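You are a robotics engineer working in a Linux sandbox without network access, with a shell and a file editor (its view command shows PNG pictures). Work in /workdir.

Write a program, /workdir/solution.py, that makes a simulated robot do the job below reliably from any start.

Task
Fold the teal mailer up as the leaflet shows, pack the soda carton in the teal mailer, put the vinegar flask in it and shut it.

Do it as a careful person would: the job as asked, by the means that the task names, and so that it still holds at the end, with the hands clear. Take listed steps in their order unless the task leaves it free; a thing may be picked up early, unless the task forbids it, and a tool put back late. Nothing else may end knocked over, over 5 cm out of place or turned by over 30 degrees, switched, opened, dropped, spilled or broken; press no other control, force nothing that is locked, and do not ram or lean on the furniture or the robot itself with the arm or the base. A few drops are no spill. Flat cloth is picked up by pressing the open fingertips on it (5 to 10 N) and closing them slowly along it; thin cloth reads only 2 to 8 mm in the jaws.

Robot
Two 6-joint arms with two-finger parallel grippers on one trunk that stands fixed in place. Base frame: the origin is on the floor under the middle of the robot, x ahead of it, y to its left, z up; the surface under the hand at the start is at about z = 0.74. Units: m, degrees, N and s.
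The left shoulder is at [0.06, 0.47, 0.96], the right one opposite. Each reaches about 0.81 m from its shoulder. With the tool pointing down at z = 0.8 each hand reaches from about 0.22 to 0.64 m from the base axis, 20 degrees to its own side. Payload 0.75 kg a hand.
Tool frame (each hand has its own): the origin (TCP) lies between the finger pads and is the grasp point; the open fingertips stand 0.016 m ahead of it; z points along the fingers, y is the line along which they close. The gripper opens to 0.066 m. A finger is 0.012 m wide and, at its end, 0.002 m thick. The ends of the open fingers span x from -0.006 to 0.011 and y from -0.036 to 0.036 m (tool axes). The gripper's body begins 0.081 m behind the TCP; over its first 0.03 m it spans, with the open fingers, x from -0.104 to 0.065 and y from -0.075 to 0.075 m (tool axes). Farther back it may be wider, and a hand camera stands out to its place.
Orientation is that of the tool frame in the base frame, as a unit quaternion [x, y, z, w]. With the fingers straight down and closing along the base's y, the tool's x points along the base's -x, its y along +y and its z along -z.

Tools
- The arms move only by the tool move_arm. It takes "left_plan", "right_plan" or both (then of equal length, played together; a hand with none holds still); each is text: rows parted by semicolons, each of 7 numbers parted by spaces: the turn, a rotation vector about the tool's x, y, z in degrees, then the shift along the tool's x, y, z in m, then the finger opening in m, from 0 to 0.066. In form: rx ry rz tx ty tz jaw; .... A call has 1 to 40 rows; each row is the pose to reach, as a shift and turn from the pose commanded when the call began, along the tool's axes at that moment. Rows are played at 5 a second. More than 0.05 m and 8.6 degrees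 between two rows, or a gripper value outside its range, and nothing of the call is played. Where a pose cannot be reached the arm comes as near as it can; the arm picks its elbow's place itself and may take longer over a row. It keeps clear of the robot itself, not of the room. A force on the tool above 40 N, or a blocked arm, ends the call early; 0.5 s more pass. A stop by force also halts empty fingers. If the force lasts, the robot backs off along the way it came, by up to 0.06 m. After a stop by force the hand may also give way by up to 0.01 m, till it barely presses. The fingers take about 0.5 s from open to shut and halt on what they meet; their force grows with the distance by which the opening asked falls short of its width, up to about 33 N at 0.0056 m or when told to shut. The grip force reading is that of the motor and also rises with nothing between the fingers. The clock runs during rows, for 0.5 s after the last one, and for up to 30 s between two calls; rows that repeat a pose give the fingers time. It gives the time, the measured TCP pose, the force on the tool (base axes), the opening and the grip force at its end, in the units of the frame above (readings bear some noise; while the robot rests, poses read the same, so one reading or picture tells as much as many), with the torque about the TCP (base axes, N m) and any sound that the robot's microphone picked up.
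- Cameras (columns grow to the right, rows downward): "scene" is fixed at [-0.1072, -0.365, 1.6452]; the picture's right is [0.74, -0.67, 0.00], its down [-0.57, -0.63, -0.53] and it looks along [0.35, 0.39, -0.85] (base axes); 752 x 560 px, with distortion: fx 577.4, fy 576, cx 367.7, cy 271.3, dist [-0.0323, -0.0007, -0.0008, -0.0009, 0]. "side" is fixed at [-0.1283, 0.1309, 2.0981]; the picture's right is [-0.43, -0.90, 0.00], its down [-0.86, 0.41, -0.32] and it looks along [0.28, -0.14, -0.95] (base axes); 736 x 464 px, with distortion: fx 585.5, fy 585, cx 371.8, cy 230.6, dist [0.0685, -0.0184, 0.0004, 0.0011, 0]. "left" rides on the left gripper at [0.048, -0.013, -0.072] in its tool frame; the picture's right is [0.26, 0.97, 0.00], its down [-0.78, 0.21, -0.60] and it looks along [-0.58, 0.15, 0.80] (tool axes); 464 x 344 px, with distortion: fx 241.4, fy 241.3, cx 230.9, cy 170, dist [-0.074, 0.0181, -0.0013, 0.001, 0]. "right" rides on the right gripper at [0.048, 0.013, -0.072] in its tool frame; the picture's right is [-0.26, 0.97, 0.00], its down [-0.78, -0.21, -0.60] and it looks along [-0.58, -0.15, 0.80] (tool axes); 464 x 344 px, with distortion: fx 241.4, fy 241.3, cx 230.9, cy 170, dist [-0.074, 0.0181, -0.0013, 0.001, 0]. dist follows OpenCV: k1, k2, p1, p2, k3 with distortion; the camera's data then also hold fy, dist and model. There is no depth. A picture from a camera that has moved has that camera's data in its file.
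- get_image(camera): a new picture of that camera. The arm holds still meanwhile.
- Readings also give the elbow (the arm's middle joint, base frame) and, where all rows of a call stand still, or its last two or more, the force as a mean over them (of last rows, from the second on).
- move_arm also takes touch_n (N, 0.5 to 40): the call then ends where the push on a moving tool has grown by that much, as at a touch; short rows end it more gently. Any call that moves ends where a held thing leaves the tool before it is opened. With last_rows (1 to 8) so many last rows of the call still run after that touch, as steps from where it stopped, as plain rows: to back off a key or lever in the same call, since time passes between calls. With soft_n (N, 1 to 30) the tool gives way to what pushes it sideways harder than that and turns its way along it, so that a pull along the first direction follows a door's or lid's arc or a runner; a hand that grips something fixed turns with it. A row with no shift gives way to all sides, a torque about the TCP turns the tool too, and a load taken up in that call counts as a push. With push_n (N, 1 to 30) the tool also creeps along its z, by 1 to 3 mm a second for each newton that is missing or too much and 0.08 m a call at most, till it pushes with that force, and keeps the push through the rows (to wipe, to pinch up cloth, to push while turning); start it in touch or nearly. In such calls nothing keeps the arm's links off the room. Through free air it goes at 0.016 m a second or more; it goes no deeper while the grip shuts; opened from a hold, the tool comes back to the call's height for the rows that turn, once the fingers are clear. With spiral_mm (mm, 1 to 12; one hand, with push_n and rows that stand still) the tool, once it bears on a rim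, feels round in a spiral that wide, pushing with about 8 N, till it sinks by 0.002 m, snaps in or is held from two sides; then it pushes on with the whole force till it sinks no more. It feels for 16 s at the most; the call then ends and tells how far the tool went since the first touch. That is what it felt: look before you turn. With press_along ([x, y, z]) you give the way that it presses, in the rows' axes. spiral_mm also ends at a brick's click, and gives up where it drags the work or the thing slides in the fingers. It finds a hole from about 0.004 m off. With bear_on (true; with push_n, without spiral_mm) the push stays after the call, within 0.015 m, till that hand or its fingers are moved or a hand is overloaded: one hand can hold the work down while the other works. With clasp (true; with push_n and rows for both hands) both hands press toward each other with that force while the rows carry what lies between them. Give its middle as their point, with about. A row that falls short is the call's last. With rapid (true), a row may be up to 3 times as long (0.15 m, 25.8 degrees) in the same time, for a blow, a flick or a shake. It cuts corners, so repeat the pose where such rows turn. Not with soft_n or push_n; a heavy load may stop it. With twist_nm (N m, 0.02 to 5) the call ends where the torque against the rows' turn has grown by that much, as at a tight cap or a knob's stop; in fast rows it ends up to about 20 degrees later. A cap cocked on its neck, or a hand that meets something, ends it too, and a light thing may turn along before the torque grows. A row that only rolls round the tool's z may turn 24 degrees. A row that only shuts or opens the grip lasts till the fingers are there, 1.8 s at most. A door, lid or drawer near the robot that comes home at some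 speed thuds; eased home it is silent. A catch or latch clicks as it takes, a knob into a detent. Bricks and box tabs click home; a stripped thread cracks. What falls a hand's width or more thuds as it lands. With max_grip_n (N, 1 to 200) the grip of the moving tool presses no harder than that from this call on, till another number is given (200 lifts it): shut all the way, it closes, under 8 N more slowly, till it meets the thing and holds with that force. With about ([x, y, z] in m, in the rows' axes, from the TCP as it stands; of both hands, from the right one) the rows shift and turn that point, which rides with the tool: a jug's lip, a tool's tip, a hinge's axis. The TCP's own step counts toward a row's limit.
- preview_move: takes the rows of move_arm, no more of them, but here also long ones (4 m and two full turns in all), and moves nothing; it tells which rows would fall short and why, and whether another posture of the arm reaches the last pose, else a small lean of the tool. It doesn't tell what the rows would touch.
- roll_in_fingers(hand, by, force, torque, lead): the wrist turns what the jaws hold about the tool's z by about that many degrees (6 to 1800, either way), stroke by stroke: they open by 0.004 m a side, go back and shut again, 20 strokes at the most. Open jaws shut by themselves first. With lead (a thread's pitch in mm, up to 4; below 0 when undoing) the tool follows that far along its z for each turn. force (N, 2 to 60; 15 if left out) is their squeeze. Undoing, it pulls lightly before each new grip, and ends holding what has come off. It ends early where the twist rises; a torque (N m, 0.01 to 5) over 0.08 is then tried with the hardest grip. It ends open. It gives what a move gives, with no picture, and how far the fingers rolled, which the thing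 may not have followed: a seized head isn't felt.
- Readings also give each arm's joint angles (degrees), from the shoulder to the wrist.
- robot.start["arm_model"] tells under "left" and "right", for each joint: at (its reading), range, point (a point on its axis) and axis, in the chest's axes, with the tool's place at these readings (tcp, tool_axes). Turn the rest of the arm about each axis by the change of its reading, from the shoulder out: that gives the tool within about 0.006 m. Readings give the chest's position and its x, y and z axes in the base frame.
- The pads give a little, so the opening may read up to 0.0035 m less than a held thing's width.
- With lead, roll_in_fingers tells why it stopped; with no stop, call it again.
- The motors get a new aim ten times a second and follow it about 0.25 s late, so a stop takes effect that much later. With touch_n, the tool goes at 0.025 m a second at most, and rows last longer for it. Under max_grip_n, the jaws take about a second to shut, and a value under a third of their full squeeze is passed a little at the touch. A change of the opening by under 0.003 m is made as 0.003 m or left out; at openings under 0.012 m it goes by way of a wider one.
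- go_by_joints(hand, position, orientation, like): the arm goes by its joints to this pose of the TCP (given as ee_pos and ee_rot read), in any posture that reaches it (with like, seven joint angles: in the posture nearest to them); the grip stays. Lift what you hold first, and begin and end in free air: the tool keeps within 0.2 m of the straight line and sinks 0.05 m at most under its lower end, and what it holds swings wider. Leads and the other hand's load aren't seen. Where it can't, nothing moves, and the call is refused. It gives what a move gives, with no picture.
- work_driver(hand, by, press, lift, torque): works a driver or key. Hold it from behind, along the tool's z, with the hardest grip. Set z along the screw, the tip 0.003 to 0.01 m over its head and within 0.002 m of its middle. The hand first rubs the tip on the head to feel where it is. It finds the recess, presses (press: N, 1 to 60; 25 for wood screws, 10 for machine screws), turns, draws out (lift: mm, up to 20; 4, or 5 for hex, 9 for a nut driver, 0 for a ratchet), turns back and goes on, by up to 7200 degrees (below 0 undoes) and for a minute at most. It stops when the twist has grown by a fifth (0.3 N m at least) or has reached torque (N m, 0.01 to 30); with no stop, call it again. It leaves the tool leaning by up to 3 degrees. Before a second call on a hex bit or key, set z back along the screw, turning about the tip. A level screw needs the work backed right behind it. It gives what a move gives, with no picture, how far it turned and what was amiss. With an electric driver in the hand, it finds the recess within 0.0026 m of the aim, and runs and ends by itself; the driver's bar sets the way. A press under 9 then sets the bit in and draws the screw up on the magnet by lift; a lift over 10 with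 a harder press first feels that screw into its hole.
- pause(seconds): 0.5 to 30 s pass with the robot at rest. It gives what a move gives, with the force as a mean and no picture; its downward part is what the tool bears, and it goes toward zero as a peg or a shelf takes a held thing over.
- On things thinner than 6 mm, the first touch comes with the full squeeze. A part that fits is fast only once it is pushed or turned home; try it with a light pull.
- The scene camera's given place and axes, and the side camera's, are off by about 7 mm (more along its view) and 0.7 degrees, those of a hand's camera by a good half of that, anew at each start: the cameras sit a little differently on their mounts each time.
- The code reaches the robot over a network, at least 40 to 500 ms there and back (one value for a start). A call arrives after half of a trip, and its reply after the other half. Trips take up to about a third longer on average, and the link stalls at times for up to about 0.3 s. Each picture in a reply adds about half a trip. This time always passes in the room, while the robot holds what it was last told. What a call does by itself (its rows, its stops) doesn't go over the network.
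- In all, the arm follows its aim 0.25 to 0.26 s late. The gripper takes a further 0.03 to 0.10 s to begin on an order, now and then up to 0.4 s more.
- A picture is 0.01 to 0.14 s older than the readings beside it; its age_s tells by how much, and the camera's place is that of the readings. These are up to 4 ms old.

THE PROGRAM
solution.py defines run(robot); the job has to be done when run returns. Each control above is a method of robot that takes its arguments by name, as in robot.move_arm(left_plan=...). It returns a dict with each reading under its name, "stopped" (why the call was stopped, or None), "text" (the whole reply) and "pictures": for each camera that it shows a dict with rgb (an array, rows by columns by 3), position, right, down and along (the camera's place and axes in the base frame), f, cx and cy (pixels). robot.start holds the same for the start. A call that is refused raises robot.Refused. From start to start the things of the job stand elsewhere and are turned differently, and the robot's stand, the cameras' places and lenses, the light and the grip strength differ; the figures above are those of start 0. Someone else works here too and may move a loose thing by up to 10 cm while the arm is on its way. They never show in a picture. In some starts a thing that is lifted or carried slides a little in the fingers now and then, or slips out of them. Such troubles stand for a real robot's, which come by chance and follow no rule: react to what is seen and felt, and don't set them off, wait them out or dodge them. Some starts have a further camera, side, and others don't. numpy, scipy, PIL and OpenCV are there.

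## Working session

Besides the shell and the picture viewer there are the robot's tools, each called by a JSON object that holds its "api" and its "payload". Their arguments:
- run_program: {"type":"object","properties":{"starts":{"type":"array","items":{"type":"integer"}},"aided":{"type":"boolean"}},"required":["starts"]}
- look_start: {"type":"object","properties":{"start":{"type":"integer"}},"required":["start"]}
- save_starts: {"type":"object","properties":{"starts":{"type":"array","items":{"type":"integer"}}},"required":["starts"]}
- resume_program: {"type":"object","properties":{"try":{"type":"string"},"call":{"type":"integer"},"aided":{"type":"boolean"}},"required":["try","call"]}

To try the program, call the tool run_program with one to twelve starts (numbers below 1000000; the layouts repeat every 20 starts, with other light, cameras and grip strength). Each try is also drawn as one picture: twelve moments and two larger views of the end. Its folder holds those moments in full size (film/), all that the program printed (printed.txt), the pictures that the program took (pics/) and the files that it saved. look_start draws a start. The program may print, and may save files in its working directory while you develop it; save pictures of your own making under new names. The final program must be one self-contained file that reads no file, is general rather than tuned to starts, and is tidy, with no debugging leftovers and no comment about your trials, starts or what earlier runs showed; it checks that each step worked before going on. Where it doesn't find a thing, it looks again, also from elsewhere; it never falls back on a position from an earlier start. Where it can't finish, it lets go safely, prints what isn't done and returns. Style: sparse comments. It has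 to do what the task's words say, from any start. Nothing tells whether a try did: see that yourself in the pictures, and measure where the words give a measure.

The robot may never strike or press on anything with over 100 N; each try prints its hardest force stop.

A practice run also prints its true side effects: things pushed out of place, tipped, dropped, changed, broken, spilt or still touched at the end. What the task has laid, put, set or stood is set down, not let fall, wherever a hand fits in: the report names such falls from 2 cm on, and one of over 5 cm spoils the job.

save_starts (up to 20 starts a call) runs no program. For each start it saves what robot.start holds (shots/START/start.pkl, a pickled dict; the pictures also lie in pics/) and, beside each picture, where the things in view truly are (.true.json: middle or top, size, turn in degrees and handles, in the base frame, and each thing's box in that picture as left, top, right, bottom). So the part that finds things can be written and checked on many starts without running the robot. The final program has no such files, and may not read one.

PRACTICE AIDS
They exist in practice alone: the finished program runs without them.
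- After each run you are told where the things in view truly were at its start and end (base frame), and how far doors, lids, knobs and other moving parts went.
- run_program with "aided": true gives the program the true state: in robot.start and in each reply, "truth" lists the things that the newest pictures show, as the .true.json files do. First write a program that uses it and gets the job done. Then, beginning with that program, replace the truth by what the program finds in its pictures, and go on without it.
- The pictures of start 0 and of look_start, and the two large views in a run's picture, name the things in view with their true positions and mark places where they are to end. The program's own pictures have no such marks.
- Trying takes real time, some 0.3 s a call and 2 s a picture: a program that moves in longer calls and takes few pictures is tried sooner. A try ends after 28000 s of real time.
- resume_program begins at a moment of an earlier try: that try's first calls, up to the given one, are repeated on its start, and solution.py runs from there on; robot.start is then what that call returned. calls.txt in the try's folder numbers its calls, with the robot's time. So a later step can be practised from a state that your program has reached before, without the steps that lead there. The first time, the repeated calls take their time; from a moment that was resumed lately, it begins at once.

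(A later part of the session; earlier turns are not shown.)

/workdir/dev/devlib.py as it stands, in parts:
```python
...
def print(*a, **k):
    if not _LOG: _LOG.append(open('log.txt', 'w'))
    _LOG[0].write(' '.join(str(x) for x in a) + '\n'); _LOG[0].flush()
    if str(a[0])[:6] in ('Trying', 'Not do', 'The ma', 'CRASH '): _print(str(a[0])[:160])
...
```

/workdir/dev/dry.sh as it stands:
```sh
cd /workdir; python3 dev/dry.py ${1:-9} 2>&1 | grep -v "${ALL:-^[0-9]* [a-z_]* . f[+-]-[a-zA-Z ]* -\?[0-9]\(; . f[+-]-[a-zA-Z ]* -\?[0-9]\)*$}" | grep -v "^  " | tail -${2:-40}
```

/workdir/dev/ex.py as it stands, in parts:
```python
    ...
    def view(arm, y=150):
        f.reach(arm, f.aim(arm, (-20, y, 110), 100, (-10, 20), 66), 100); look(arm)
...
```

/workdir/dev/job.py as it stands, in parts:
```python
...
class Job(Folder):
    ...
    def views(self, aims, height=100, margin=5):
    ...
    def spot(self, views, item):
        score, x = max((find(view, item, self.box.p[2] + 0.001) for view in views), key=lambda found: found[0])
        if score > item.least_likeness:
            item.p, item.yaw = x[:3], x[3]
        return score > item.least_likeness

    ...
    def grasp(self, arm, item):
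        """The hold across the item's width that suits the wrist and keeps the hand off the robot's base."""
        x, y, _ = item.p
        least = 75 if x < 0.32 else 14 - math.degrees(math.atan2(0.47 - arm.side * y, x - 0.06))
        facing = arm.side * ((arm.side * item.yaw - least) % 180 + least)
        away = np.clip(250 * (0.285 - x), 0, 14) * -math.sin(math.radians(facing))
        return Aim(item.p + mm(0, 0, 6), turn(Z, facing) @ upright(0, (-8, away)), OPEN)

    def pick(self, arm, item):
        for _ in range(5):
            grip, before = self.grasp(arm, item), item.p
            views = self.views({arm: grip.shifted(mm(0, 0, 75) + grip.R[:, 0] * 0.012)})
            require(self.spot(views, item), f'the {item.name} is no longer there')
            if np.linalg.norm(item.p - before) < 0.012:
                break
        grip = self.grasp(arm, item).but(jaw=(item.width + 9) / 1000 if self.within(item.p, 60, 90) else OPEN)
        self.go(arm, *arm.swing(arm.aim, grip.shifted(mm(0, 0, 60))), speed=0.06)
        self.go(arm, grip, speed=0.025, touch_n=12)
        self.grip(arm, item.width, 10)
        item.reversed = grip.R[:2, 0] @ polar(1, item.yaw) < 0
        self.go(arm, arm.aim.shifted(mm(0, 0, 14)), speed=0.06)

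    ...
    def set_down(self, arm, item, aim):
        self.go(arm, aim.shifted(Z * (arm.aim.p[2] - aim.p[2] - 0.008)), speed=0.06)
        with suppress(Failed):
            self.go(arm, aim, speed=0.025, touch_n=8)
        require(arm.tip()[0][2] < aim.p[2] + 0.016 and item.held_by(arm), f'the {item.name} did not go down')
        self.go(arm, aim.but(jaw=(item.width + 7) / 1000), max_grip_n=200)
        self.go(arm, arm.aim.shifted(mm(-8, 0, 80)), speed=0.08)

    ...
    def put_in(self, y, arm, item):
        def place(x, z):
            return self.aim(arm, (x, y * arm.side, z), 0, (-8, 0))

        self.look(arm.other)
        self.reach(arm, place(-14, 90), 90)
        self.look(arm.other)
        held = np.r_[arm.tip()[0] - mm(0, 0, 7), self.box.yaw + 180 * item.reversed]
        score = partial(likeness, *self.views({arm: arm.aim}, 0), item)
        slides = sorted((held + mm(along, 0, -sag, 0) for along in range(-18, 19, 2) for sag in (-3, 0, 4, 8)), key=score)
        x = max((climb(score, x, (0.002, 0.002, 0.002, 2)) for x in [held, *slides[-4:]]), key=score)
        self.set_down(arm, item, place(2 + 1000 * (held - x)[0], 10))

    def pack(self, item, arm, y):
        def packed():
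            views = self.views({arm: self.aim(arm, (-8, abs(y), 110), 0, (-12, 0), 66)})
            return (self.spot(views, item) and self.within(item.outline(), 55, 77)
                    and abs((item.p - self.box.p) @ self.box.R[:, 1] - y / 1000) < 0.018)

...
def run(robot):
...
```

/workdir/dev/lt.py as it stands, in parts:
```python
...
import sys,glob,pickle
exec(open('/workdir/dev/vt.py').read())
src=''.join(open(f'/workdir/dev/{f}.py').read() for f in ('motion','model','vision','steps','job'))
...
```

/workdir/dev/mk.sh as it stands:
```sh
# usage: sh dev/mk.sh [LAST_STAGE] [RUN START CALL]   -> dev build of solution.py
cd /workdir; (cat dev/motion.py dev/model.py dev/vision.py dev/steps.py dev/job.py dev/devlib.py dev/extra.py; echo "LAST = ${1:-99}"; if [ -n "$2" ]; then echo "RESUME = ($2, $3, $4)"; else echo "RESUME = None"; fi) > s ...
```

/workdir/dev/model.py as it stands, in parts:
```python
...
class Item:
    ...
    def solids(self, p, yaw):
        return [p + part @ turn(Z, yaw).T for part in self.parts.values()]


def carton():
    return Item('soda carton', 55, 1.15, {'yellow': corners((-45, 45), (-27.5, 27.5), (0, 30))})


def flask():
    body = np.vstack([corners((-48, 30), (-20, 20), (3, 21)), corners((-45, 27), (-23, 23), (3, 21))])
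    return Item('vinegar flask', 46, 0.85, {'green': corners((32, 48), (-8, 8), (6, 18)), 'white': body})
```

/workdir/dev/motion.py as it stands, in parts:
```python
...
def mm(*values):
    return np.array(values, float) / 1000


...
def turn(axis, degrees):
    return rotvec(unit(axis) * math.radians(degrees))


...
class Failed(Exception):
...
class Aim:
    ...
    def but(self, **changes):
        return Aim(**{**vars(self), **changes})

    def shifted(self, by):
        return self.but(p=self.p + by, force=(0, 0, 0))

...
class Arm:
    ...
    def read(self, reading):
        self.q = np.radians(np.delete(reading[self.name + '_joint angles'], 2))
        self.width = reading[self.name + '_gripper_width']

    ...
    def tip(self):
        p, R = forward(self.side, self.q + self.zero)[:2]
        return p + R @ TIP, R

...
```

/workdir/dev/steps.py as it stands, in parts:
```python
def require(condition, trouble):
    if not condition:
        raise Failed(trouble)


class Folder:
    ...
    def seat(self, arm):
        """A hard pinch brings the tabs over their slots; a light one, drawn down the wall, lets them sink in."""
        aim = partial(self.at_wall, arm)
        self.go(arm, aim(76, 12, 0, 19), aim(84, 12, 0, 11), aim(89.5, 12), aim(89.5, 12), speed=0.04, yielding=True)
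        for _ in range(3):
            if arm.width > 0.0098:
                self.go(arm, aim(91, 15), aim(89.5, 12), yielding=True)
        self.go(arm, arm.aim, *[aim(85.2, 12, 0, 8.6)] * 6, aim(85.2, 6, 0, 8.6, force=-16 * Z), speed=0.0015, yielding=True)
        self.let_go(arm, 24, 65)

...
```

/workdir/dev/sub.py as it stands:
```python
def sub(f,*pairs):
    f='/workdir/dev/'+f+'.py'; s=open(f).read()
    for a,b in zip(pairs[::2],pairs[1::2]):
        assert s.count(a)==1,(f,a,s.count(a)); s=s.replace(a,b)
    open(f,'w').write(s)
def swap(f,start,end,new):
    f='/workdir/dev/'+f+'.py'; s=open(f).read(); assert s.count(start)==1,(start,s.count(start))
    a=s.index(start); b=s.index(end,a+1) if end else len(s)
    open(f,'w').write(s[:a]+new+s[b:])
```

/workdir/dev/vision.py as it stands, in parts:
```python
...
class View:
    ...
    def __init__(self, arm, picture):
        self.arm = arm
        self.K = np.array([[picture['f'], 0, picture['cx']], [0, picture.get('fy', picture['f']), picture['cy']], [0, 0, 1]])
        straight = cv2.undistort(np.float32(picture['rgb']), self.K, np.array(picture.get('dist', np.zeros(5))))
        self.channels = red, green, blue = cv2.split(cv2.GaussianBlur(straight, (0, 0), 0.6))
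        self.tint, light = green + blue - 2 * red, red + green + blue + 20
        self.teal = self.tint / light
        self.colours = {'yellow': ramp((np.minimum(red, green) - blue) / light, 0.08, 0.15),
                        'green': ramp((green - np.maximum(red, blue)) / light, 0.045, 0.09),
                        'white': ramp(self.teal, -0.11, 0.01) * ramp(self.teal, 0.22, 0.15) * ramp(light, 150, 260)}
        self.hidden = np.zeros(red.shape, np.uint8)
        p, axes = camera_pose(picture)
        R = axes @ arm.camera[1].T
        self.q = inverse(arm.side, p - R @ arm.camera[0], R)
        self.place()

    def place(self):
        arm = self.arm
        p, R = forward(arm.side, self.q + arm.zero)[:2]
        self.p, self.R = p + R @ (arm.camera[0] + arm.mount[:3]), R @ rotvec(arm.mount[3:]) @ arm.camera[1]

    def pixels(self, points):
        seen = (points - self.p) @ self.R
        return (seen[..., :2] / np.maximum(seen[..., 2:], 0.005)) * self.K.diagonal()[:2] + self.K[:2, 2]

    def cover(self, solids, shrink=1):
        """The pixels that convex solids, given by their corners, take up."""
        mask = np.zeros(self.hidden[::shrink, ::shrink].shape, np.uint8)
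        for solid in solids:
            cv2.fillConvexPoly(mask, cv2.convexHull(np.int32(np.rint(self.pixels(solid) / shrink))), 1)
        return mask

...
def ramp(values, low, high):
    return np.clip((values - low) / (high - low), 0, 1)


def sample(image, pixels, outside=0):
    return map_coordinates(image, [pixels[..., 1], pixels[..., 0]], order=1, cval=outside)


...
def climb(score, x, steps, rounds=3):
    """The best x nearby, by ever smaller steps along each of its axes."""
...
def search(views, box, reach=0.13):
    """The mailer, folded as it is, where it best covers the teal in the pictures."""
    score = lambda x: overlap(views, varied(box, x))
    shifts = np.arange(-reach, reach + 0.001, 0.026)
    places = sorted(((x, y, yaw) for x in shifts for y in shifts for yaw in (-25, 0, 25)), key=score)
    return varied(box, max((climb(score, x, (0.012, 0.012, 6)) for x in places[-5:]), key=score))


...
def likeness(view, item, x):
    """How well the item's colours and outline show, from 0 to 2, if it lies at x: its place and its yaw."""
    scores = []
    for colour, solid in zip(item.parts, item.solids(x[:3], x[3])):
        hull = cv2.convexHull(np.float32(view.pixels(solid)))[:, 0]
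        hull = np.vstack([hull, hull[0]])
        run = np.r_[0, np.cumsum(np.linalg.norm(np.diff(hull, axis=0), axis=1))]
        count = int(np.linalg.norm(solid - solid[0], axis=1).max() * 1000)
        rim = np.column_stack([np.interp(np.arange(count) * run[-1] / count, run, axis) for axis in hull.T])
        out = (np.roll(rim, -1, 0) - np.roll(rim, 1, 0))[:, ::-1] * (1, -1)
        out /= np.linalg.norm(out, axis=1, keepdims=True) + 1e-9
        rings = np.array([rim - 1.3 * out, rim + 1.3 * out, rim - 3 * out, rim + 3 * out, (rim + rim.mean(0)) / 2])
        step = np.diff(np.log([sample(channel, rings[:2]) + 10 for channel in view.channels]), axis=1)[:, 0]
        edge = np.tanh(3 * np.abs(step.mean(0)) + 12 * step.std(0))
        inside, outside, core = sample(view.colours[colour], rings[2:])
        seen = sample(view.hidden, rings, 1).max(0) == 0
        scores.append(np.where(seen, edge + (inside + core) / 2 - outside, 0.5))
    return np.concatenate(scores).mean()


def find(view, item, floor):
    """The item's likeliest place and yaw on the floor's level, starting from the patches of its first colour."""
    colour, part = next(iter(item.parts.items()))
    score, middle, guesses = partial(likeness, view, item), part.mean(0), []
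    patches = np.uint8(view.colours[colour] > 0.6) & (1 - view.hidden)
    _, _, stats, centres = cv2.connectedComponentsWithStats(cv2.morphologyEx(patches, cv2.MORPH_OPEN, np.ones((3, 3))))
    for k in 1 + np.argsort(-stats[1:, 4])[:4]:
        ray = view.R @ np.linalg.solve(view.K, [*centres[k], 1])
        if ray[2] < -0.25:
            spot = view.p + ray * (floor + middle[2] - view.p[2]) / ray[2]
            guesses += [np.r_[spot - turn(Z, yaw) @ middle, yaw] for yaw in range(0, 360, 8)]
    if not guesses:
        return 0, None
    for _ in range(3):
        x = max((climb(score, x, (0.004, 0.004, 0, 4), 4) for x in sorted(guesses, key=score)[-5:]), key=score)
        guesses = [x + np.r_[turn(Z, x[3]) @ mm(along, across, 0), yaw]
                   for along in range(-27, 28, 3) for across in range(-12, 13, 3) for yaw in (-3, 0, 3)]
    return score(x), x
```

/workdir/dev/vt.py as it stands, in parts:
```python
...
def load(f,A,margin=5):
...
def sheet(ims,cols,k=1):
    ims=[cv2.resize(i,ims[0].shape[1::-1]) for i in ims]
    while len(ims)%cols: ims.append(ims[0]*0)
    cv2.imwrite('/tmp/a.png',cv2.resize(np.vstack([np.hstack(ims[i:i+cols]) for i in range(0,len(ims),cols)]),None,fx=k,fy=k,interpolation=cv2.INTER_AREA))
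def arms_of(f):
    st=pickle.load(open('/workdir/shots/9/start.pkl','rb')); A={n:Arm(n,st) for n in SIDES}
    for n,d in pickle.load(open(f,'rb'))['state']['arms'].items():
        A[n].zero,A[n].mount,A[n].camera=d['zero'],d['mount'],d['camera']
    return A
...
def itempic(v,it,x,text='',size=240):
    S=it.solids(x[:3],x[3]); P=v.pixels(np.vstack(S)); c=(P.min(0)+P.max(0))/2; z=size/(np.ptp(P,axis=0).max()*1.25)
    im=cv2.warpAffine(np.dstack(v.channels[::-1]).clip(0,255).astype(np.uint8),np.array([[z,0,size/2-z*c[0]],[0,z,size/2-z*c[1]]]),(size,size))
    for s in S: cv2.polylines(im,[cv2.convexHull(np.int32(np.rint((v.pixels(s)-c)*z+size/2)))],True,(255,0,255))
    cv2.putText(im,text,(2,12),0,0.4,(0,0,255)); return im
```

View /tmp/a.png

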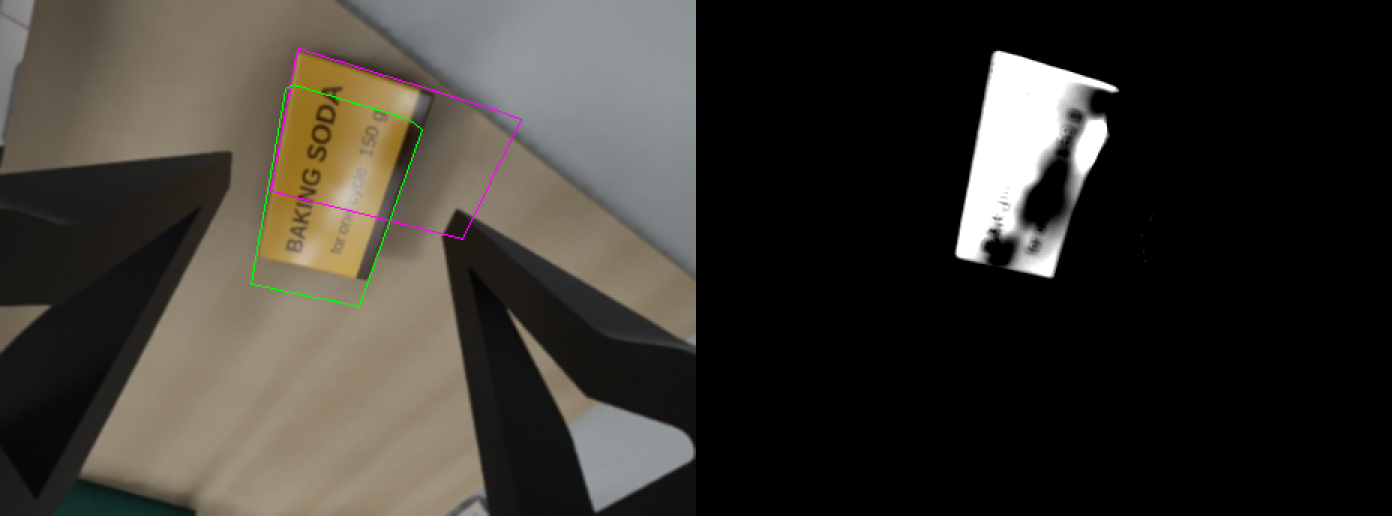

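```bash
cd /workdir; cat > dev/fcache.py <<'E'
"""Collects distinct item pictures of the given runs into /tmp/fcache.pkl"""
exec(open('/workdir/dev/vt.py').read())
out=[]; seen=set()
for R in sorted(glob.glob('/workdir/runs/'+sys.argv[1])+glob.glob('/workdir/runs/'+sys.argv[2])):
    F=sorted(glob.glob(R+'/p???.pkl'))
    for f in F:
        d=pickle.load(open(f,'rb')); st=d['state']
        if d['where'] not in ('locate','pick','packed','put_in') or not st['truth']: continue
        cam,p=list(d['pictures'].items())[0]
        for name in ('soda carton','vinegar flask'):
            t=st['truth'][name]; near=np.linalg.norm(np.array(t['centre'][:2])-p['position'][:2])
            if d['where']!='locate' and (cam=='left')!=(name[0]=='s'): continue
            key=(R.split('start')[1],name,d['where'],*np.round(np.array(p['position'])/0.05),*(np.round(np.array(t['centre'])/0.05) if near<0.4 else ()))
            if key not in seen: seen.add(key); out.append((f,F[-1],name,d['where']))
pickle.dump(out,open('/tmp/fcache.pkl','wb')); print(len(out))
E
cat > dev/ft.py <<'E'
"""Tests the item finder on /tmp/fcache.pkl (dev/fcache.py makes it)"""
exec(open('/workdir/dev/vt.py').read())
import collections, multiprocessing
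def one(job):
    f,last,name,where=job; v,b=load(f,arms_of(last),0 if where=='put_in' else 5); st=v.d['state']; it=carton() if name[0]=='s' else flask(); t=st['truth'][name]
    t0=time.process_time()
    if where=='put_in':
        held=np.r_[v.arm.tip()[0]-mm(0,0,7),st['box']['yaw']+180*(abs(t['yaw'])>90)]; s,x=find_held(v,it,held)
    else: s,x=find(v,it,st['box']['p'][2]+0.001)
    t0=time.process_time()-t0
    vis=(sample(v.hidden,v.pixels(np.vstack(it.solids(np.array([*t['centre'][:2],0.749]),t['yaw']))),1)==0).mean()
    if x is None: return None if vis<0.5 else (name[:4],where,'MISS',0,f[14:-4].replace('_start','/'),vis,0,None,t0)
    d=np.linalg.norm((x[:3]-t['centre']-(st['box']['p']-b.p))[:2])*1000; a=abs((x[3]-t['yaw']+90)%180-90)
    good=d<(20 if where=='locate' else 10 if where=='pick' else 6) and a<8; n=f[14:-4].replace('_start','/')
    return name[:4],where,'good' if good else 'BAD',s,n,vis,d,itempic(v,it,x,'%s %.2f %d'%(n,s,d)),t0
cv2.setNumThreads(0)
J=[j for j in pickle.load(open('/tmp/fcache.pkl','rb')) if len(sys.argv)<2 or re.search(sys.argv[1],j[2]+' '+j[3])]
res=collections.defaultdict(list); ims=[]
for r in multiprocessing.Pool(2).map(one,J):
    if r: res[r[:3]].append(r[3:])
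for k,r in sorted(res.items()):
    r.sort(key=lambda e:e[0],reverse=k[2]=='BAD'); print(*k,len(r),'d %.1f/%.1f t %.1f'%(np.mean([e[3] for e in r]),max(e[3] for e in r),np.mean([e[5] for e in r])),*('%s:%.2f(v%.1f d%d)'%(e[1],e[0],e[2],e[3]) for e in r[:4]))
    ims+=[e[4] for e in r[:2] if e[4] is not None]
sheet(ims[:24],6)
E
python3 - <<'E'
exec(open('dev/sub.py').read())
open('/workdir/dev/vision.py','a').write('''

def find_held(view, item, held):
    """The same for an item in the fingers, which may have slid or sagged from where it is meant to be."""
    score = partial(likeness, view, item)
    slides = sorted((held + mm(along, 0, -sag, 0) for along in range(-18, 19, 2) for sag in (-3, 0, 4, 8)), key=score)
    x = max((climb(score, x, (0.002, 0.002, 0.002, 2)) for x in [held, *slides[-4:]]), key=score)
    return score(x), x
''')
swap('job',"        score = partial(likeness, *self.views","        self.set_down(arm, item, place(","        _, x = find_held(*self.views({arm: arm.aim}, 0), item, held)\n")
E
python3 dev/fcache.py '05[4678]_*' '06*'; time python3 dev/ft.py soda
```

```text
410
soda locate BAD 3 d 57.6/72.8 t 0.5 056/5/p381:1.87(v1.0 d27) 056/5/p380:1.26(v1.0 d72) 060/50/p340:1.13(v1.0 d72)
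soda locate good 41 d 3.9/14.0 t 0.5 058/24/p036:1.49(v1.0 d1) 060/55/p036:1.58(v0.6 d5) 054/1/p316:1.64(v0.8 d4) 056/15/p036:1.67(v0.9 d5)
soda packed BAD 1 d 28.4/28.4 t 0.5 060/50/p328:1.34(v0.8 d28)
soda packed good 17 d 1.1/3.9 t 0.5 060/50/p366:1.33(v0.8 d1) 058/24/p312:1.52(v1.0 d0) 057/20/p307:1.59(v1.0 d0) 057/17/p325:1.59(v0.9 d0)
soda pick BAD 3 d 20.8/23.1 t 0.5 060/50/p346:1.30(v0.5 d20) 060/55/p306:0.90(v1.0 d23) 060/55/p319:0.77(v1.0 d18)
soda pick good 36 d 3.0/9.5 t 0.5 058/24/p291:1.52(v1.0 d1) 054/7/p291:1.53(v0.9 d9) 057/12/p039:1.59(v1.0 d0) 056/15/p300:1.59(v1.0 d6)
soda put_in BAD 1 d 24.5/24.5 t 0.1 060/50/p357:0.96(v0.5 d24)
soda put_in good 28 d 2.3/4.8 t 0.1 057/16/p304:0.98(v1.0 d1) 054/7/p303:1.03(v0.8 d1) 058/33/p318:1.05(v0.8 d4) 060/50/p319:1.07(v0.8 d2)
real	0m29.446s
user	0m57.108s
sys	0m0.592s
```

```bash
cd /workdir; python3 - <<'E'
exec(open('dev/sub.py').read())
sub('vision',"""        self.colours = {'yellow': ramp((np.minimum(red, green) - blue) / light, 0.08, 0.15),
                        'green': ramp((green - np.maximum(red, blue)) / light, 0.045, 0.09),
""","""        self.colours = {'yellow': filled(ramp((np.minimum(red, green) - blue) / light, 0.08, 0.13) * ramp(light, 90, 150)),
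                        'green': filled(ramp((green - np.maximum(red, blue)) / light, 0.045, 0.09)),
""","""def sample(image, pixels, outside=0):""","""def patches(colour):
    return cv2.morphologyEx(np.uint8(colour > 0.6), cv2.MORPH_OPEN, np.ones((3, 3)))


def filled(colour):
    \"\"\"Makes each patch of the colour convex, since print and glare leave gaps in it.\"\"\"
    for contour in cv2.findContours(patches(colour), cv2.RETR_EXTERNAL, cv2.CHAIN_APPROX_SIMPLE)[0]:
        cv2.fillConvexPoly(colour, cv2.convexHull(contour), 1)
    return colour


def sample(image, pixels, outside=0):""","""def find(view, item, floor):""","""def coverage(view, item, x):
    return sum(float(((view.colours[colour][::2, ::2] - 0.5) * view.cover([solid], 2)).sum())
               for colour, solid in zip(item.parts, item.solids(x[:3], x[3])))


def find(view, item, floor):""","""    score, middle, guesses = partial(likeness, view, item), part.mean(0), []
    patches = np.uint8(view.colours[colour] > 0.6) & (1 - view.hidden)
    _, _, stats, centres = cv2.connectedComponentsWithStats(cv2.morphologyEx(patches, cv2.MORPH_OPEN, np.ones((3, 3))))
""","""    score, rough, middle, guesses = partial(likeness, view, item), partial(coverage, view, item), part.mean(0), []
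    _, _, stats, centres = cv2.connectedComponentsWithStats(patches(view.colours[colour] * (1 - view.hidden)))
""","""    for _ in range(3):
        x = max((climb(score, x, (0.004, 0.004, 0, 4), 4) for x in sorted(guesses, key=score)[-5:]), key=score)
""","""    x = climb(rough, max(guesses, key=rough), (0.008, 0.008, 0, 8))
    for _ in range(3):
        x = max((climb(score, x, (0.004, 0.004, 0, 4), 4) for x in [x, *sorted(guesses, key=score)[-5:]]), key=score)
""","range(-18, 19, 2)","range(-24, 25, 2)")
E
python3 dev/ft.py
```

```text
soda locate BAD 3 d 53.6/72.0 t 0.6 056/5/p381:1.94(v1.0 d25) 056/5/p380:1.32(v1.0 d72) 060/50/p340:1.22(v1.0 d63)
soda locate good 41 d 3.9/13.7 t 0.6 060/55/p036:1.59(v0.6 d5) 058/24/p036:1.59(v1.0 d1) 054/1/p316:1.64(v0.8 d4) 056/15/p036:1.67(v0.9 d5)
soda packed good 18 d 1.4/4.0 t 0.6 060/50/p366:1.38(v0.8 d2) 060/50/p328:1.39(v0.8 d0) 057/17/p325:1.63(v0.9 d0) 058/24/p312:1.68(v1.0 d0)
soda pick BAD 1 d 20.3/20.3 t 0.6 060/50/p346:1.33(v0.5 d20)
soda pick good 38 d 3.3/9.5 t 0.6 060/55/p319:1.57(v1.0 d6) 054/7/p291:1.60(v0.9 d9) 056/15/p300:1.61(v1.0 d6) 060/55/p306:1.61(v1.0 d7)
soda put_in BAD 1 d 23.5/23.5 t 0.1 060/50/p357:0.98(v0.5 d23)
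soda put_in good 28 d 2.3/4.4 t 0.1 057/16/p304:1.00(v1.0 d1) 054/7/p303:1.07(v0.8 d1) 060/50/p319:1.11(v0.8 d2) 057/17/p316:1.14(v1.0 d1)
vine locate BAD 2 d 17.2/27.1 t 1.0 056/5/p380:1.57(v1.0 d27) 054/3/p036:0.99(v0.8 d7)
vine locate MISS 2 d 0.0/0.0 t 0.0 056/5/p381:0.00(v1.0 d0) 060/50/p340:0.00(v1.0 d0)
vine locate good 51 d 3.5/7.7 t 1.0 058/23/p036:1.07(v0.8 d4) 058/38/p036:1.31(v0.7 d3) 057/14/p276:1.35(v1.0 d4) 057/14/p036:1.35(v1.0 d4)
vine packed good 17 d 2.2/4.7 t 1.0 057/8/p334:1.50(v0.7 d3) 057/16/p343:1.62(v1.0 d1) 058/22/p344:1.68(v1.0 d0) 058/21/p350:1.76(v1.0 d0)
vine pick good 51 d 2.7/6.3 t 1.0 057/14/p332:1.16(v1.0 d5) 057/19/p336:1.40(v1.0 d3) 056/8/p335:1.41(v1.0 d3) 057/19/p039:1.44(v1.0 d4)
vine put_in BAD 1 d 6.1/6.1 t 0.2 056/8/p347:0.99(v0.8 d6)
vine put_in good 28 d 2.4/5.2 t 0.2 054/4/p363:1.05(v1.0 d4) 058/22/p335:1.06(v0.9 d3) 057/20/p329:1.10(v1.0 d4) 056/15/p343:1.12(v1.0 d3)
```

View /tmp/a.png

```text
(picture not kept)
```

```bash
cd /workdir; python3 - <<'E'
exec(open('dev/sub.py').read())
sub('vision',"""        scores.append(np.where(seen, edge + (inside + core) / 2 - outside, 0.5))
    return np.concatenate(scores).mean()""","""        scores += [np.average(np.where(seen, edge + (inside + core) / 2 - outside, 0.5), weights=0.3 + 0.7 * seen)] * count
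    return np.mean(scores)""")
sub('job',"""        for _ in range(5):
            grip, before = self.grasp(arm, item), item.p
            views = self.views({arm: grip.shifted(mm(0, 0, 75) + grip.R[:, 0] * 0.012)})
            require(self.spot(views, item), f'the {item.name} is no longer there')
            if np.linalg.norm(item.p - before) < 0.012:
                break
""","""        for height in (80, 100, 130, 90, 115):
            grip, before = self.grasp(arm, item), item.p
            views = self.views({arm: grip.shifted(mm(0, 0, height) + grip.R[:, 0] * 0.012).but(R=grip.R @ turn(Y, 7))})
            if self.spot(views, item) and np.linalg.norm(item.p - before) < 0.012:
                break
        else:
            raise Failed(f'the {item.name} is no longer there')
""","(-8, abs(y), 110), 0, (-12, 0), 66)","(-4, abs(y), 115), 0, (-19, 0), 66)")
E
python3 dev/ft.py | cut -c1-170; sh dev/mk.sh; for l in 9 0 3 7 15; do sh dev/dry.sh $l 30 | grep -E "pick|pack|set_down|put_|shift|dry|Try" | cut -c1-150; done
```

```text
soda locate BAD 3 d 53.6/72.0 t 0.6 056/5/p381:1.94(v1.0 d25) 056/5/p380:1.32(v1.0 d72) 060/50/p340:1.22(v1.0 d63)
soda locate good 41 d 3.9/13.7 t 0.6 058/24/p036:1.59(v1.0 d1) 060/55/p036:1.84(v0.6 d5) 056/13/p035:1.85(v1.0 d2) 054/1/p316:1.86(v0.8 d4)
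soda packed good 18 d 1.4/4.0 t 0.6 060/50/p366:1.57(v0.8 d2) 060/50/p328:1.58(v0.8 d0) 057/17/p325:1.75(v0.9 d0) 058/30/p320:1.77(v1.0 d0)
soda pick good 39 d 3.2/9.5 t 0.6 060/55/p319:1.57(v1.0 d6) 060/50/p346:1.57(v0.5 d2) 054/7/p291:1.60(v0.9 d9) 056/15/p300:1.61(v1.0 d6)
soda put_in BAD 1 d 23.5/23.5 t 0.1 060/50/p357:1.26(v0.5 d23)
soda put_in good 28 d 2.2/4.3 t 0.1 057/16/p304:1.15(v1.0 d1) 054/7/p303:1.40(v0.8 d1) 058/33/p318:1.42(v0.8 d3) 056/8/p294:1.42(v0.9 d2)
vine locate BAD 1 d 27.1/27.1 t 1.0 056/5/p380:1.57(v1.0 d27)
vine locate MISS 2 d 0.0/0.0 t 0.0 056/5/p381:0.00(v1.0 d0) 060/50/p340:0.00(v1.0 d0)
vine locate good 52 d 3.5/7.7 t 1.0 054/3/p036:1.19(v0.8 d3) 057/14/p276:1.35(v1.0 d4) 057/14/p036:1.35(v1.0 d4) 058/23/p036:1.36(v0.8 d4)
vine packed good 17 d 2.1/4.5 t 1.0 057/8/p334:1.62(v0.7 d3) 057/16/p343:1.62(v1.0 d1) 058/22/p344:1.71(v1.0 d0) 058/21/p350:1.76(v1.0 d0)
vine pick good 51 d 2.7/6.3 t 1.0 057/14/p332:1.16(v1.0 d5) 057/19/p336:1.40(v1.0 d3) 056/8/p335:1.41(v1.0 d3) 057/19/p039:1.44(v1.0 d4)
vine put_in good 29 d 2.4/5.6 t 0.2 056/8/p347:1.19(v0.8 d5) 054/4/p363:1.23(v1.0 d4) 057/20/p329:1.26(v1.0 d4) 057/17/p347:1.28(v1.0 d0)
227 set_down l cam-lid 10
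246 set_down r cam-lid 10
The mailer is folded, packed and shut.
dry ok 988 s 299 calls
228 set_down l cam-lid 10
248 set_down r cam-lid 10
The mailer is folded, packed and shut.
dry ok 1001 s 301 calls
240 set_down l cam-lid 10
259 set_down r cam-lid 10
The mailer is folded, packed and shut.
dry ok 1027 s 312 calls
239 set_down l cam-lid 10
258 set_down r cam-lid 10
The mailer is folded, packed and shut.
dry ok 1024 s 311 calls
240 set_down l cam-lid 10
259 set_down r cam-lid 10
The mailer is folded, packed and shut.
dry ok 1030 s 312 calls
```

```bash
cd /workdir; cat > /tmp/c.py <<'E'
exec(open('/workdir/dev/vt.py').read())
R='/workdir/runs/060_start50'; v,b=load(R+'/p357.pkl',arms_of(R+'/p357.pkl'),0); it=carton(); st=v.d['state']; t=st['truth'][it.name]
held=np.r_[v.arm.tip()[0]-mm(0,0,7),st['box']['yaw']]; print(t['tilt'],(np.array(t['centre'])-held[:3])*1000)
score=partial(likeness,v,it); im=np.dstack(v.channels[::-1]).clip(0,255).astype(np.uint8)
for a in range(-6,31,4):
    x=climb(score,held+mm(a,0,0,0),(0,0.002,0.002,2)); print(a,(x-held)[1:3]*1000,'%.2f'%score(x),'%.0f'%coverage(v,it,x), '%.2f'%score(held+mm(a,0,0,0)))
x=climb(partial(coverage,v,it),held,(0.004,0.002,0.002,2)); print((x-held)*1000); x=climb(score,x,(0.002,0.002,0.002,2)); print((x-held)*1000,score(x))
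E
python3 /tmp/c.py
```

```text
1 [19.6 -1.8 18.3]
-6 [0. 3.] 1.12 3348 0.74
-2 [-1.  2.] 1.26 3712 0.69
2 [0. 3.] 1.06 3618 0.66
6 [-0.5  3. ] 1.08 3851 0.65
10 [-0.5  2.5] 1.04 4058 0.65
14 [-1.   2.5] 1.04 4265 0.63
18 [-2.  0.] 1.21 4717 0.88
22 [0. 5.] 1.03 4287 0.47
26 [3.5 0. ] 0.46 3412 0.43
30 [2. 0.] 0.51 3639 0.48
[  14.    -5.    -5.5 1000. ]
[13.5 -5.5 -5.5  0. ] 1.5289544353867175
```

```bash
cd /workdir; python3 - <<'E'
exec(open('dev/sub.py').read())
sub('vision',"""        out /= np.linalg.norm(out, axis=1, keepdims=True) + 1e-9
""","""        out *= max(1, run[-1] / count / 4) / (np.linalg.norm(out, axis=1, keepdims=True) + 1e-9)
""","""    x = max((climb(score, x, (0.002, 0.002, 0.002, 2)) for x in [held, *slides[-4:]]), key=score)
""","""    rough = climb(partial(coverage, view, item), held, (0.004, 0.002, 0, 0))
    x = max((climb(score, x, (0.002, 0.002, 0.002, 2)) for x in [held, rough, *slides[-4:]]), key=score)
""")
E
python3 /tmp/c.py | tail -8;  python3 dev/ft.py | cut -c1-170
```

```text
10 [0.5 2. ] 1.07 3882 0.95
14 [0. 2.] 1.08 4099 0.97
18 [-1.  0.] 1.25 4564 1.13
22 [0. 4.] 1.08 4392 0.82
26 [-11.    8.5] 1.01 3484 0.68
30 [0. 3.] 0.65 4030 0.62
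[  14.    -5.    -5.5 1000. ]
[12.  -5.5 -7.   0. ] 1.5824249143154565
soda locate BAD 3 d 53.6/72.0 t 0.7 056/5/p381:1.94(v1.0 d25) 056/5/p380:1.32(v1.0 d72) 060/50/p340:1.22(v1.0 d63)
soda locate good 41 d 3.9/13.7 t 0.6 058/24/p036:1.59(v1.0 d1) 060/55/p036:1.84(v0.6 d5) 056/13/p035:1.85(v1.0 d2) 054/1/p316:1.86(v0.8 d4)
soda packed good 18 d 1.4/4.0 t 0.6 060/50/p366:1.57(v0.8 d2) 060/50/p328:1.58(v0.8 d0) 057/17/p325:1.76(v0.9 d0) 058/30/p320:1.77(v1.0 d0)
soda pick good 39 d 3.2/9.5 t 0.6 060/50/p346:1.58(v0.5 d2) 060/55/p319:1.60(v1.0 d6) 056/15/p300:1.61(v1.0 d6) 060/55/p306:1.63(v1.0 d7)
soda put_in BAD 2 d 8.8/9.8 t 0.1 057/20/p298:1.64(v1.0 d9) 058/24/p303:1.61(v1.0 d7)
soda put_in good 27 d 2.9/5.5 t 0.1 060/50/p357:1.31(v0.5 d5) 060/50/p319:1.44(v0.8 d3) 054/7/p303:1.46(v0.8 d3) 057/17/p316:1.47(v1.0 d2)
vine locate BAD 1 d 27.1/27.1 t 1.0 056/5/p380:1.57(v1.0 d27)
vine locate MISS 2 d 0.0/0.0 t 0.0 056/5/p381:0.00(v1.0 d0) 060/50/p340:0.00(v1.0 d0)
vine locate good 52 d 3.5/7.7 t 1.1 054/3/p036:1.19(v0.8 d3) 057/14/p276:1.35(v1.0 d4) 057/14/p036:1.35(v1.0 d4) 058/23/p036:1.36(v0.8 d4)
vine packed good 17 d 2.1/4.4 t 1.1 057/8/p334:1.61(v0.7 d3) 057/16/p343:1.62(v1.0 d1) 058/22/p344:1.72(v1.0 d0) 058/21/p350:1.76(v1.0 d0)
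vine pick good 51 d 2.7/6.4 t 1.1 057/14/p332:1.17(v1.0 d5) 057/19/p336:1.41(v1.0 d4) 057/19/p039:1.45(v1.0 d4) 056/8/p335:1.45(v1.0 d3)
vine put_in BAD 1 d 8.1/8.1 t 0.2 056/8/p347:1.28(v0.8 d8)
vine put_in good 28 d 2.3/5.0 t 0.2 054/4/p363:1.33(v1.0 d4) 056/15/p343:1.38(v1.0 d3) 057/20/p329:1.43(v1.0 d3) 056/13/p350:1.48(v0.8 d3)
```

```bash
cd /workdir; python3 - <<'E'
exec(open('dev/sub.py').read())
sub('vision',"""    score = partial(likeness, view, item)
    slides""","""    score = lambda x: likeness(view, item, x) - np.square((x - held)[1:3] / (0.008, 0.016)).sum()
    slides""")
E
python3 dev/ft.py put_in | cut -c1-170; grep -n -B12 "^347 " runs/056_start8/log.txt | grep -o "flask [^ ]*" | tail -4
```

```text
soda put_in BAD 2 d 19.8/25.5 t 0.1 060/50/p357:1.29(v0.5 d25) 057/16/p304:1.09(v1.0 d14)
soda put_in good 27 d 2.6/4.8 t 0.1 060/50/p319:1.42(v0.8 d3) 054/7/p303:1.44(v0.8 d3) 058/23/p323:1.46(v0.9 d2) 057/17/p316:1.47(v1.0 d2)
vine put_in BAD 1 d 6.1/6.1 t 0.2 056/8/p347:1.26(v0.8 d6)
vine put_in good 28 d 2.3/5.0 t 0.2 058/22/p335:1.18(v0.9 d2) 054/4/p363:1.33(v1.0 d4) 056/15/p343:1.38(v1.0 d3) 057/20/p329:1.40(v1.0 d3)
```

```bash
cd /workdir; cat > /tmp/h.py <<'E'
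exec(open('/workdir/dev/vt.py').read())
import collections
res=collections.defaultdict(list); ims=[]
for f,last,name,where in pickle.load(open('/tmp/fcache.pkl','rb')):
    if where!='put_in': continue
    v,b=load(f,arms_of(last),0); st=v.d['state']; it=carton() if name[0]=='s' else flask(); t=st['truth'][name]
    h0=np.r_[v.arm.tip()[0]-mm(0,0,7),st['box']['yaw']+180*(abs(t['yaw'])>90)]; true=(t['centre'][0]+st['box']['p'][0]-b.p[0])
    like,cov=partial(likeness,v,it),partial(coverage,v,it)
    res[name[:4],'none'].append((h0[0]-true)*1000)
    for d in (-12,0,12):
        held=h0+mm(d,0,0,0)
        a=max((held+mm(k,0,0,0) for k in range(-26,27)),key=cov); res[name[:4],'cov'].append((a[0]-true)*1000)
        x=climb(like,a,(0.002,0.002,0.002,2)); res[name[:4],'cov+like'].append((x[0]-true)*1000)
        if d==0 and abs(x[0]-true)>0.0045: ims+=[itempic(v,it,a,f[14:]),itempic(v,it,x,'%.0f'%((x[0]-true)*1000))]
        x=climb(like,a,(0.002,0.002,0,2)); res[name[:4],'cov+like z0'].append((x[0]-true)*1000)
for k,e in sorted(res.items()): print(k,'%.1f +- %.1f  [%.1f %.1f]'%(np.mean(e),np.std(e),min(e),max(e)))
if ims: sheet(ims[:12],6)
E
python3 /tmp/h.py
```

```text
('soda', 'cov') -0.5 +- 3.9  [-8.0 13.9]
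('soda', 'cov+like') -1.8 +- 3.1  [-5.5 13.4]
('soda', 'cov+like z0') -1.4 +- 3.0  [-5.0 13.4]
('soda', 'none') -2.4 +- 4.1  [-22.0 1.2]
('vine', 'cov') -1.7 +- 1.3  [-4.3 0.6]
('vine', 'cov+like') -1.7 +- 1.5  [-4.1 0.6]
('vine', 'cov+like z0') -1.8 +- 1.6  [-4.3 1.1]
('vine', 'none') -1.9 +- 1.7  [-4.4 2.2]
```

```bash
cd /workdir; python3 - <<'E'
s=open('/tmp/h.py').read()
a=s.index("        a=max("); b=s.index("for k,e in")
s=s[:a]+"""        for lam in (0,1/12000,1/6000,1/3000):
            score=lambda x: like(x)+lam*cov(x)
            slides=sorted((held+mm(k,0,-g,0) for k in range(-26,27,2) for g in (-3,0,4)),key=score)
            x=max((climb(score,x,(0.002,0.001,0.001,1),2) for x in slides[-3:]),key=score); res[name[:4],lam].append((x[0]-true)*1000)
            if d==0 and lam==1/6000 and abs(x[0]-true)>0.0055: ims+=[itempic(v,it,x,f[14:]+' %.0f'%((x[0]-true)*1000),400)]
"""+s[b:].replace("sheet(ims[:12],6)","sheet(ims[:4],4)")
open('/tmp/h.py','w').write(s)
E
python3 /tmp/h.py
```

```text
Traceback (most recent call last):
  File "/tmp/h.py", line 17, in <module>
    for k,e in sorted(res.items()): print(k,'%.1f +- %.1f  [%.1f %.1f]'%(np.mean(e),np.std(e),min(e),max(e)))
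               ~~~~~~^^^^^^^^^^^^^
TypeError: '<' not supported between instances of 'int' and 'str'
```

```bash
cd /workdir; sed -i 's/sorted(res.items())/res.items()/' /tmp/h.py; python3 /tmp/h.py
```

```text
('soda', 'none') -2.4 +- 4.1  [-22.0 1.2]
('soda', 0) -2.5 +- 5.3  [-26.0 13.9]
('soda', 8.333333333333333e-05) -3.0 +- 4.5  [-26.0 -0.1]
('soda', 0.00016666666666666666) -2.3 +- 2.6  [-24.0 -0.1]
('soda', 0.0003333333333333333) -2.1 +- 1.1  [-5.0 -0.1]
('vine', 'none') -1.9 +- 1.7  [-4.4 2.2]
('vine', 0) -1.9 +- 1.9  [-8.1 0.8]
('vine', 8.333333333333333e-05) -1.9 +- 1.9  [-8.1 0.8]
('vine', 0.00016666666666666666) -1.9 +- 1.9  [-8.1 0.8]
('vine', 0.0003333333333333333) -1.9 +- 1.9  [-8.1 0.8]
```

```bash
cd /workdir; python3 - <<'E'
exec(open('dev/sub.py').read())
swap('vision',"def find_held(",None,'''def find_held(view, item, held):
    """The same for an item in the fingers, which may have slid or sagged from where it is meant to be."""
    score = lambda x: likeness(view, item, x) + coverage(view, item, x) / 3000
    slides = sorted((held + mm(along, 0, -sag, 0) for along in range(-26, 27, 2) for sag in (-3, 0, 4)), key=score)
    x = max((climb(score, x, (0.002, 0.001, 0.001, 1), 2) for x in slides[-3:]), key=score)
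    return score(x), x
''')
E
python3 dev/ft.py put_in | cut -c1-120; sh dev/mk.sh; sh dev/dry.sh 9 2
```

```text
soda put_in good 29 d 2.6/5.0 t 0.1 054/10/p321:2.59(v1.0 d1) 058/27/p300:2.59(v1.0 d2) 058/23/p323:2.66(v0.9 d2) 058/21
vine put_in BAD 1 d 8.1/8.1 t 0.2 056/8/p347:1.47(v0.8 d8)
vine put_in good 28 d 2.2/5.0 t 0.1 056/15/p343:1.68(v1.0 d3) 054/4/p363:1.71(v1.0 d4) 057/16/p334:1.75(v1.0 d1) 058/22/
Traceback (most recent call last):
AttributeError: 'int' object has no attribute 'colours'
```

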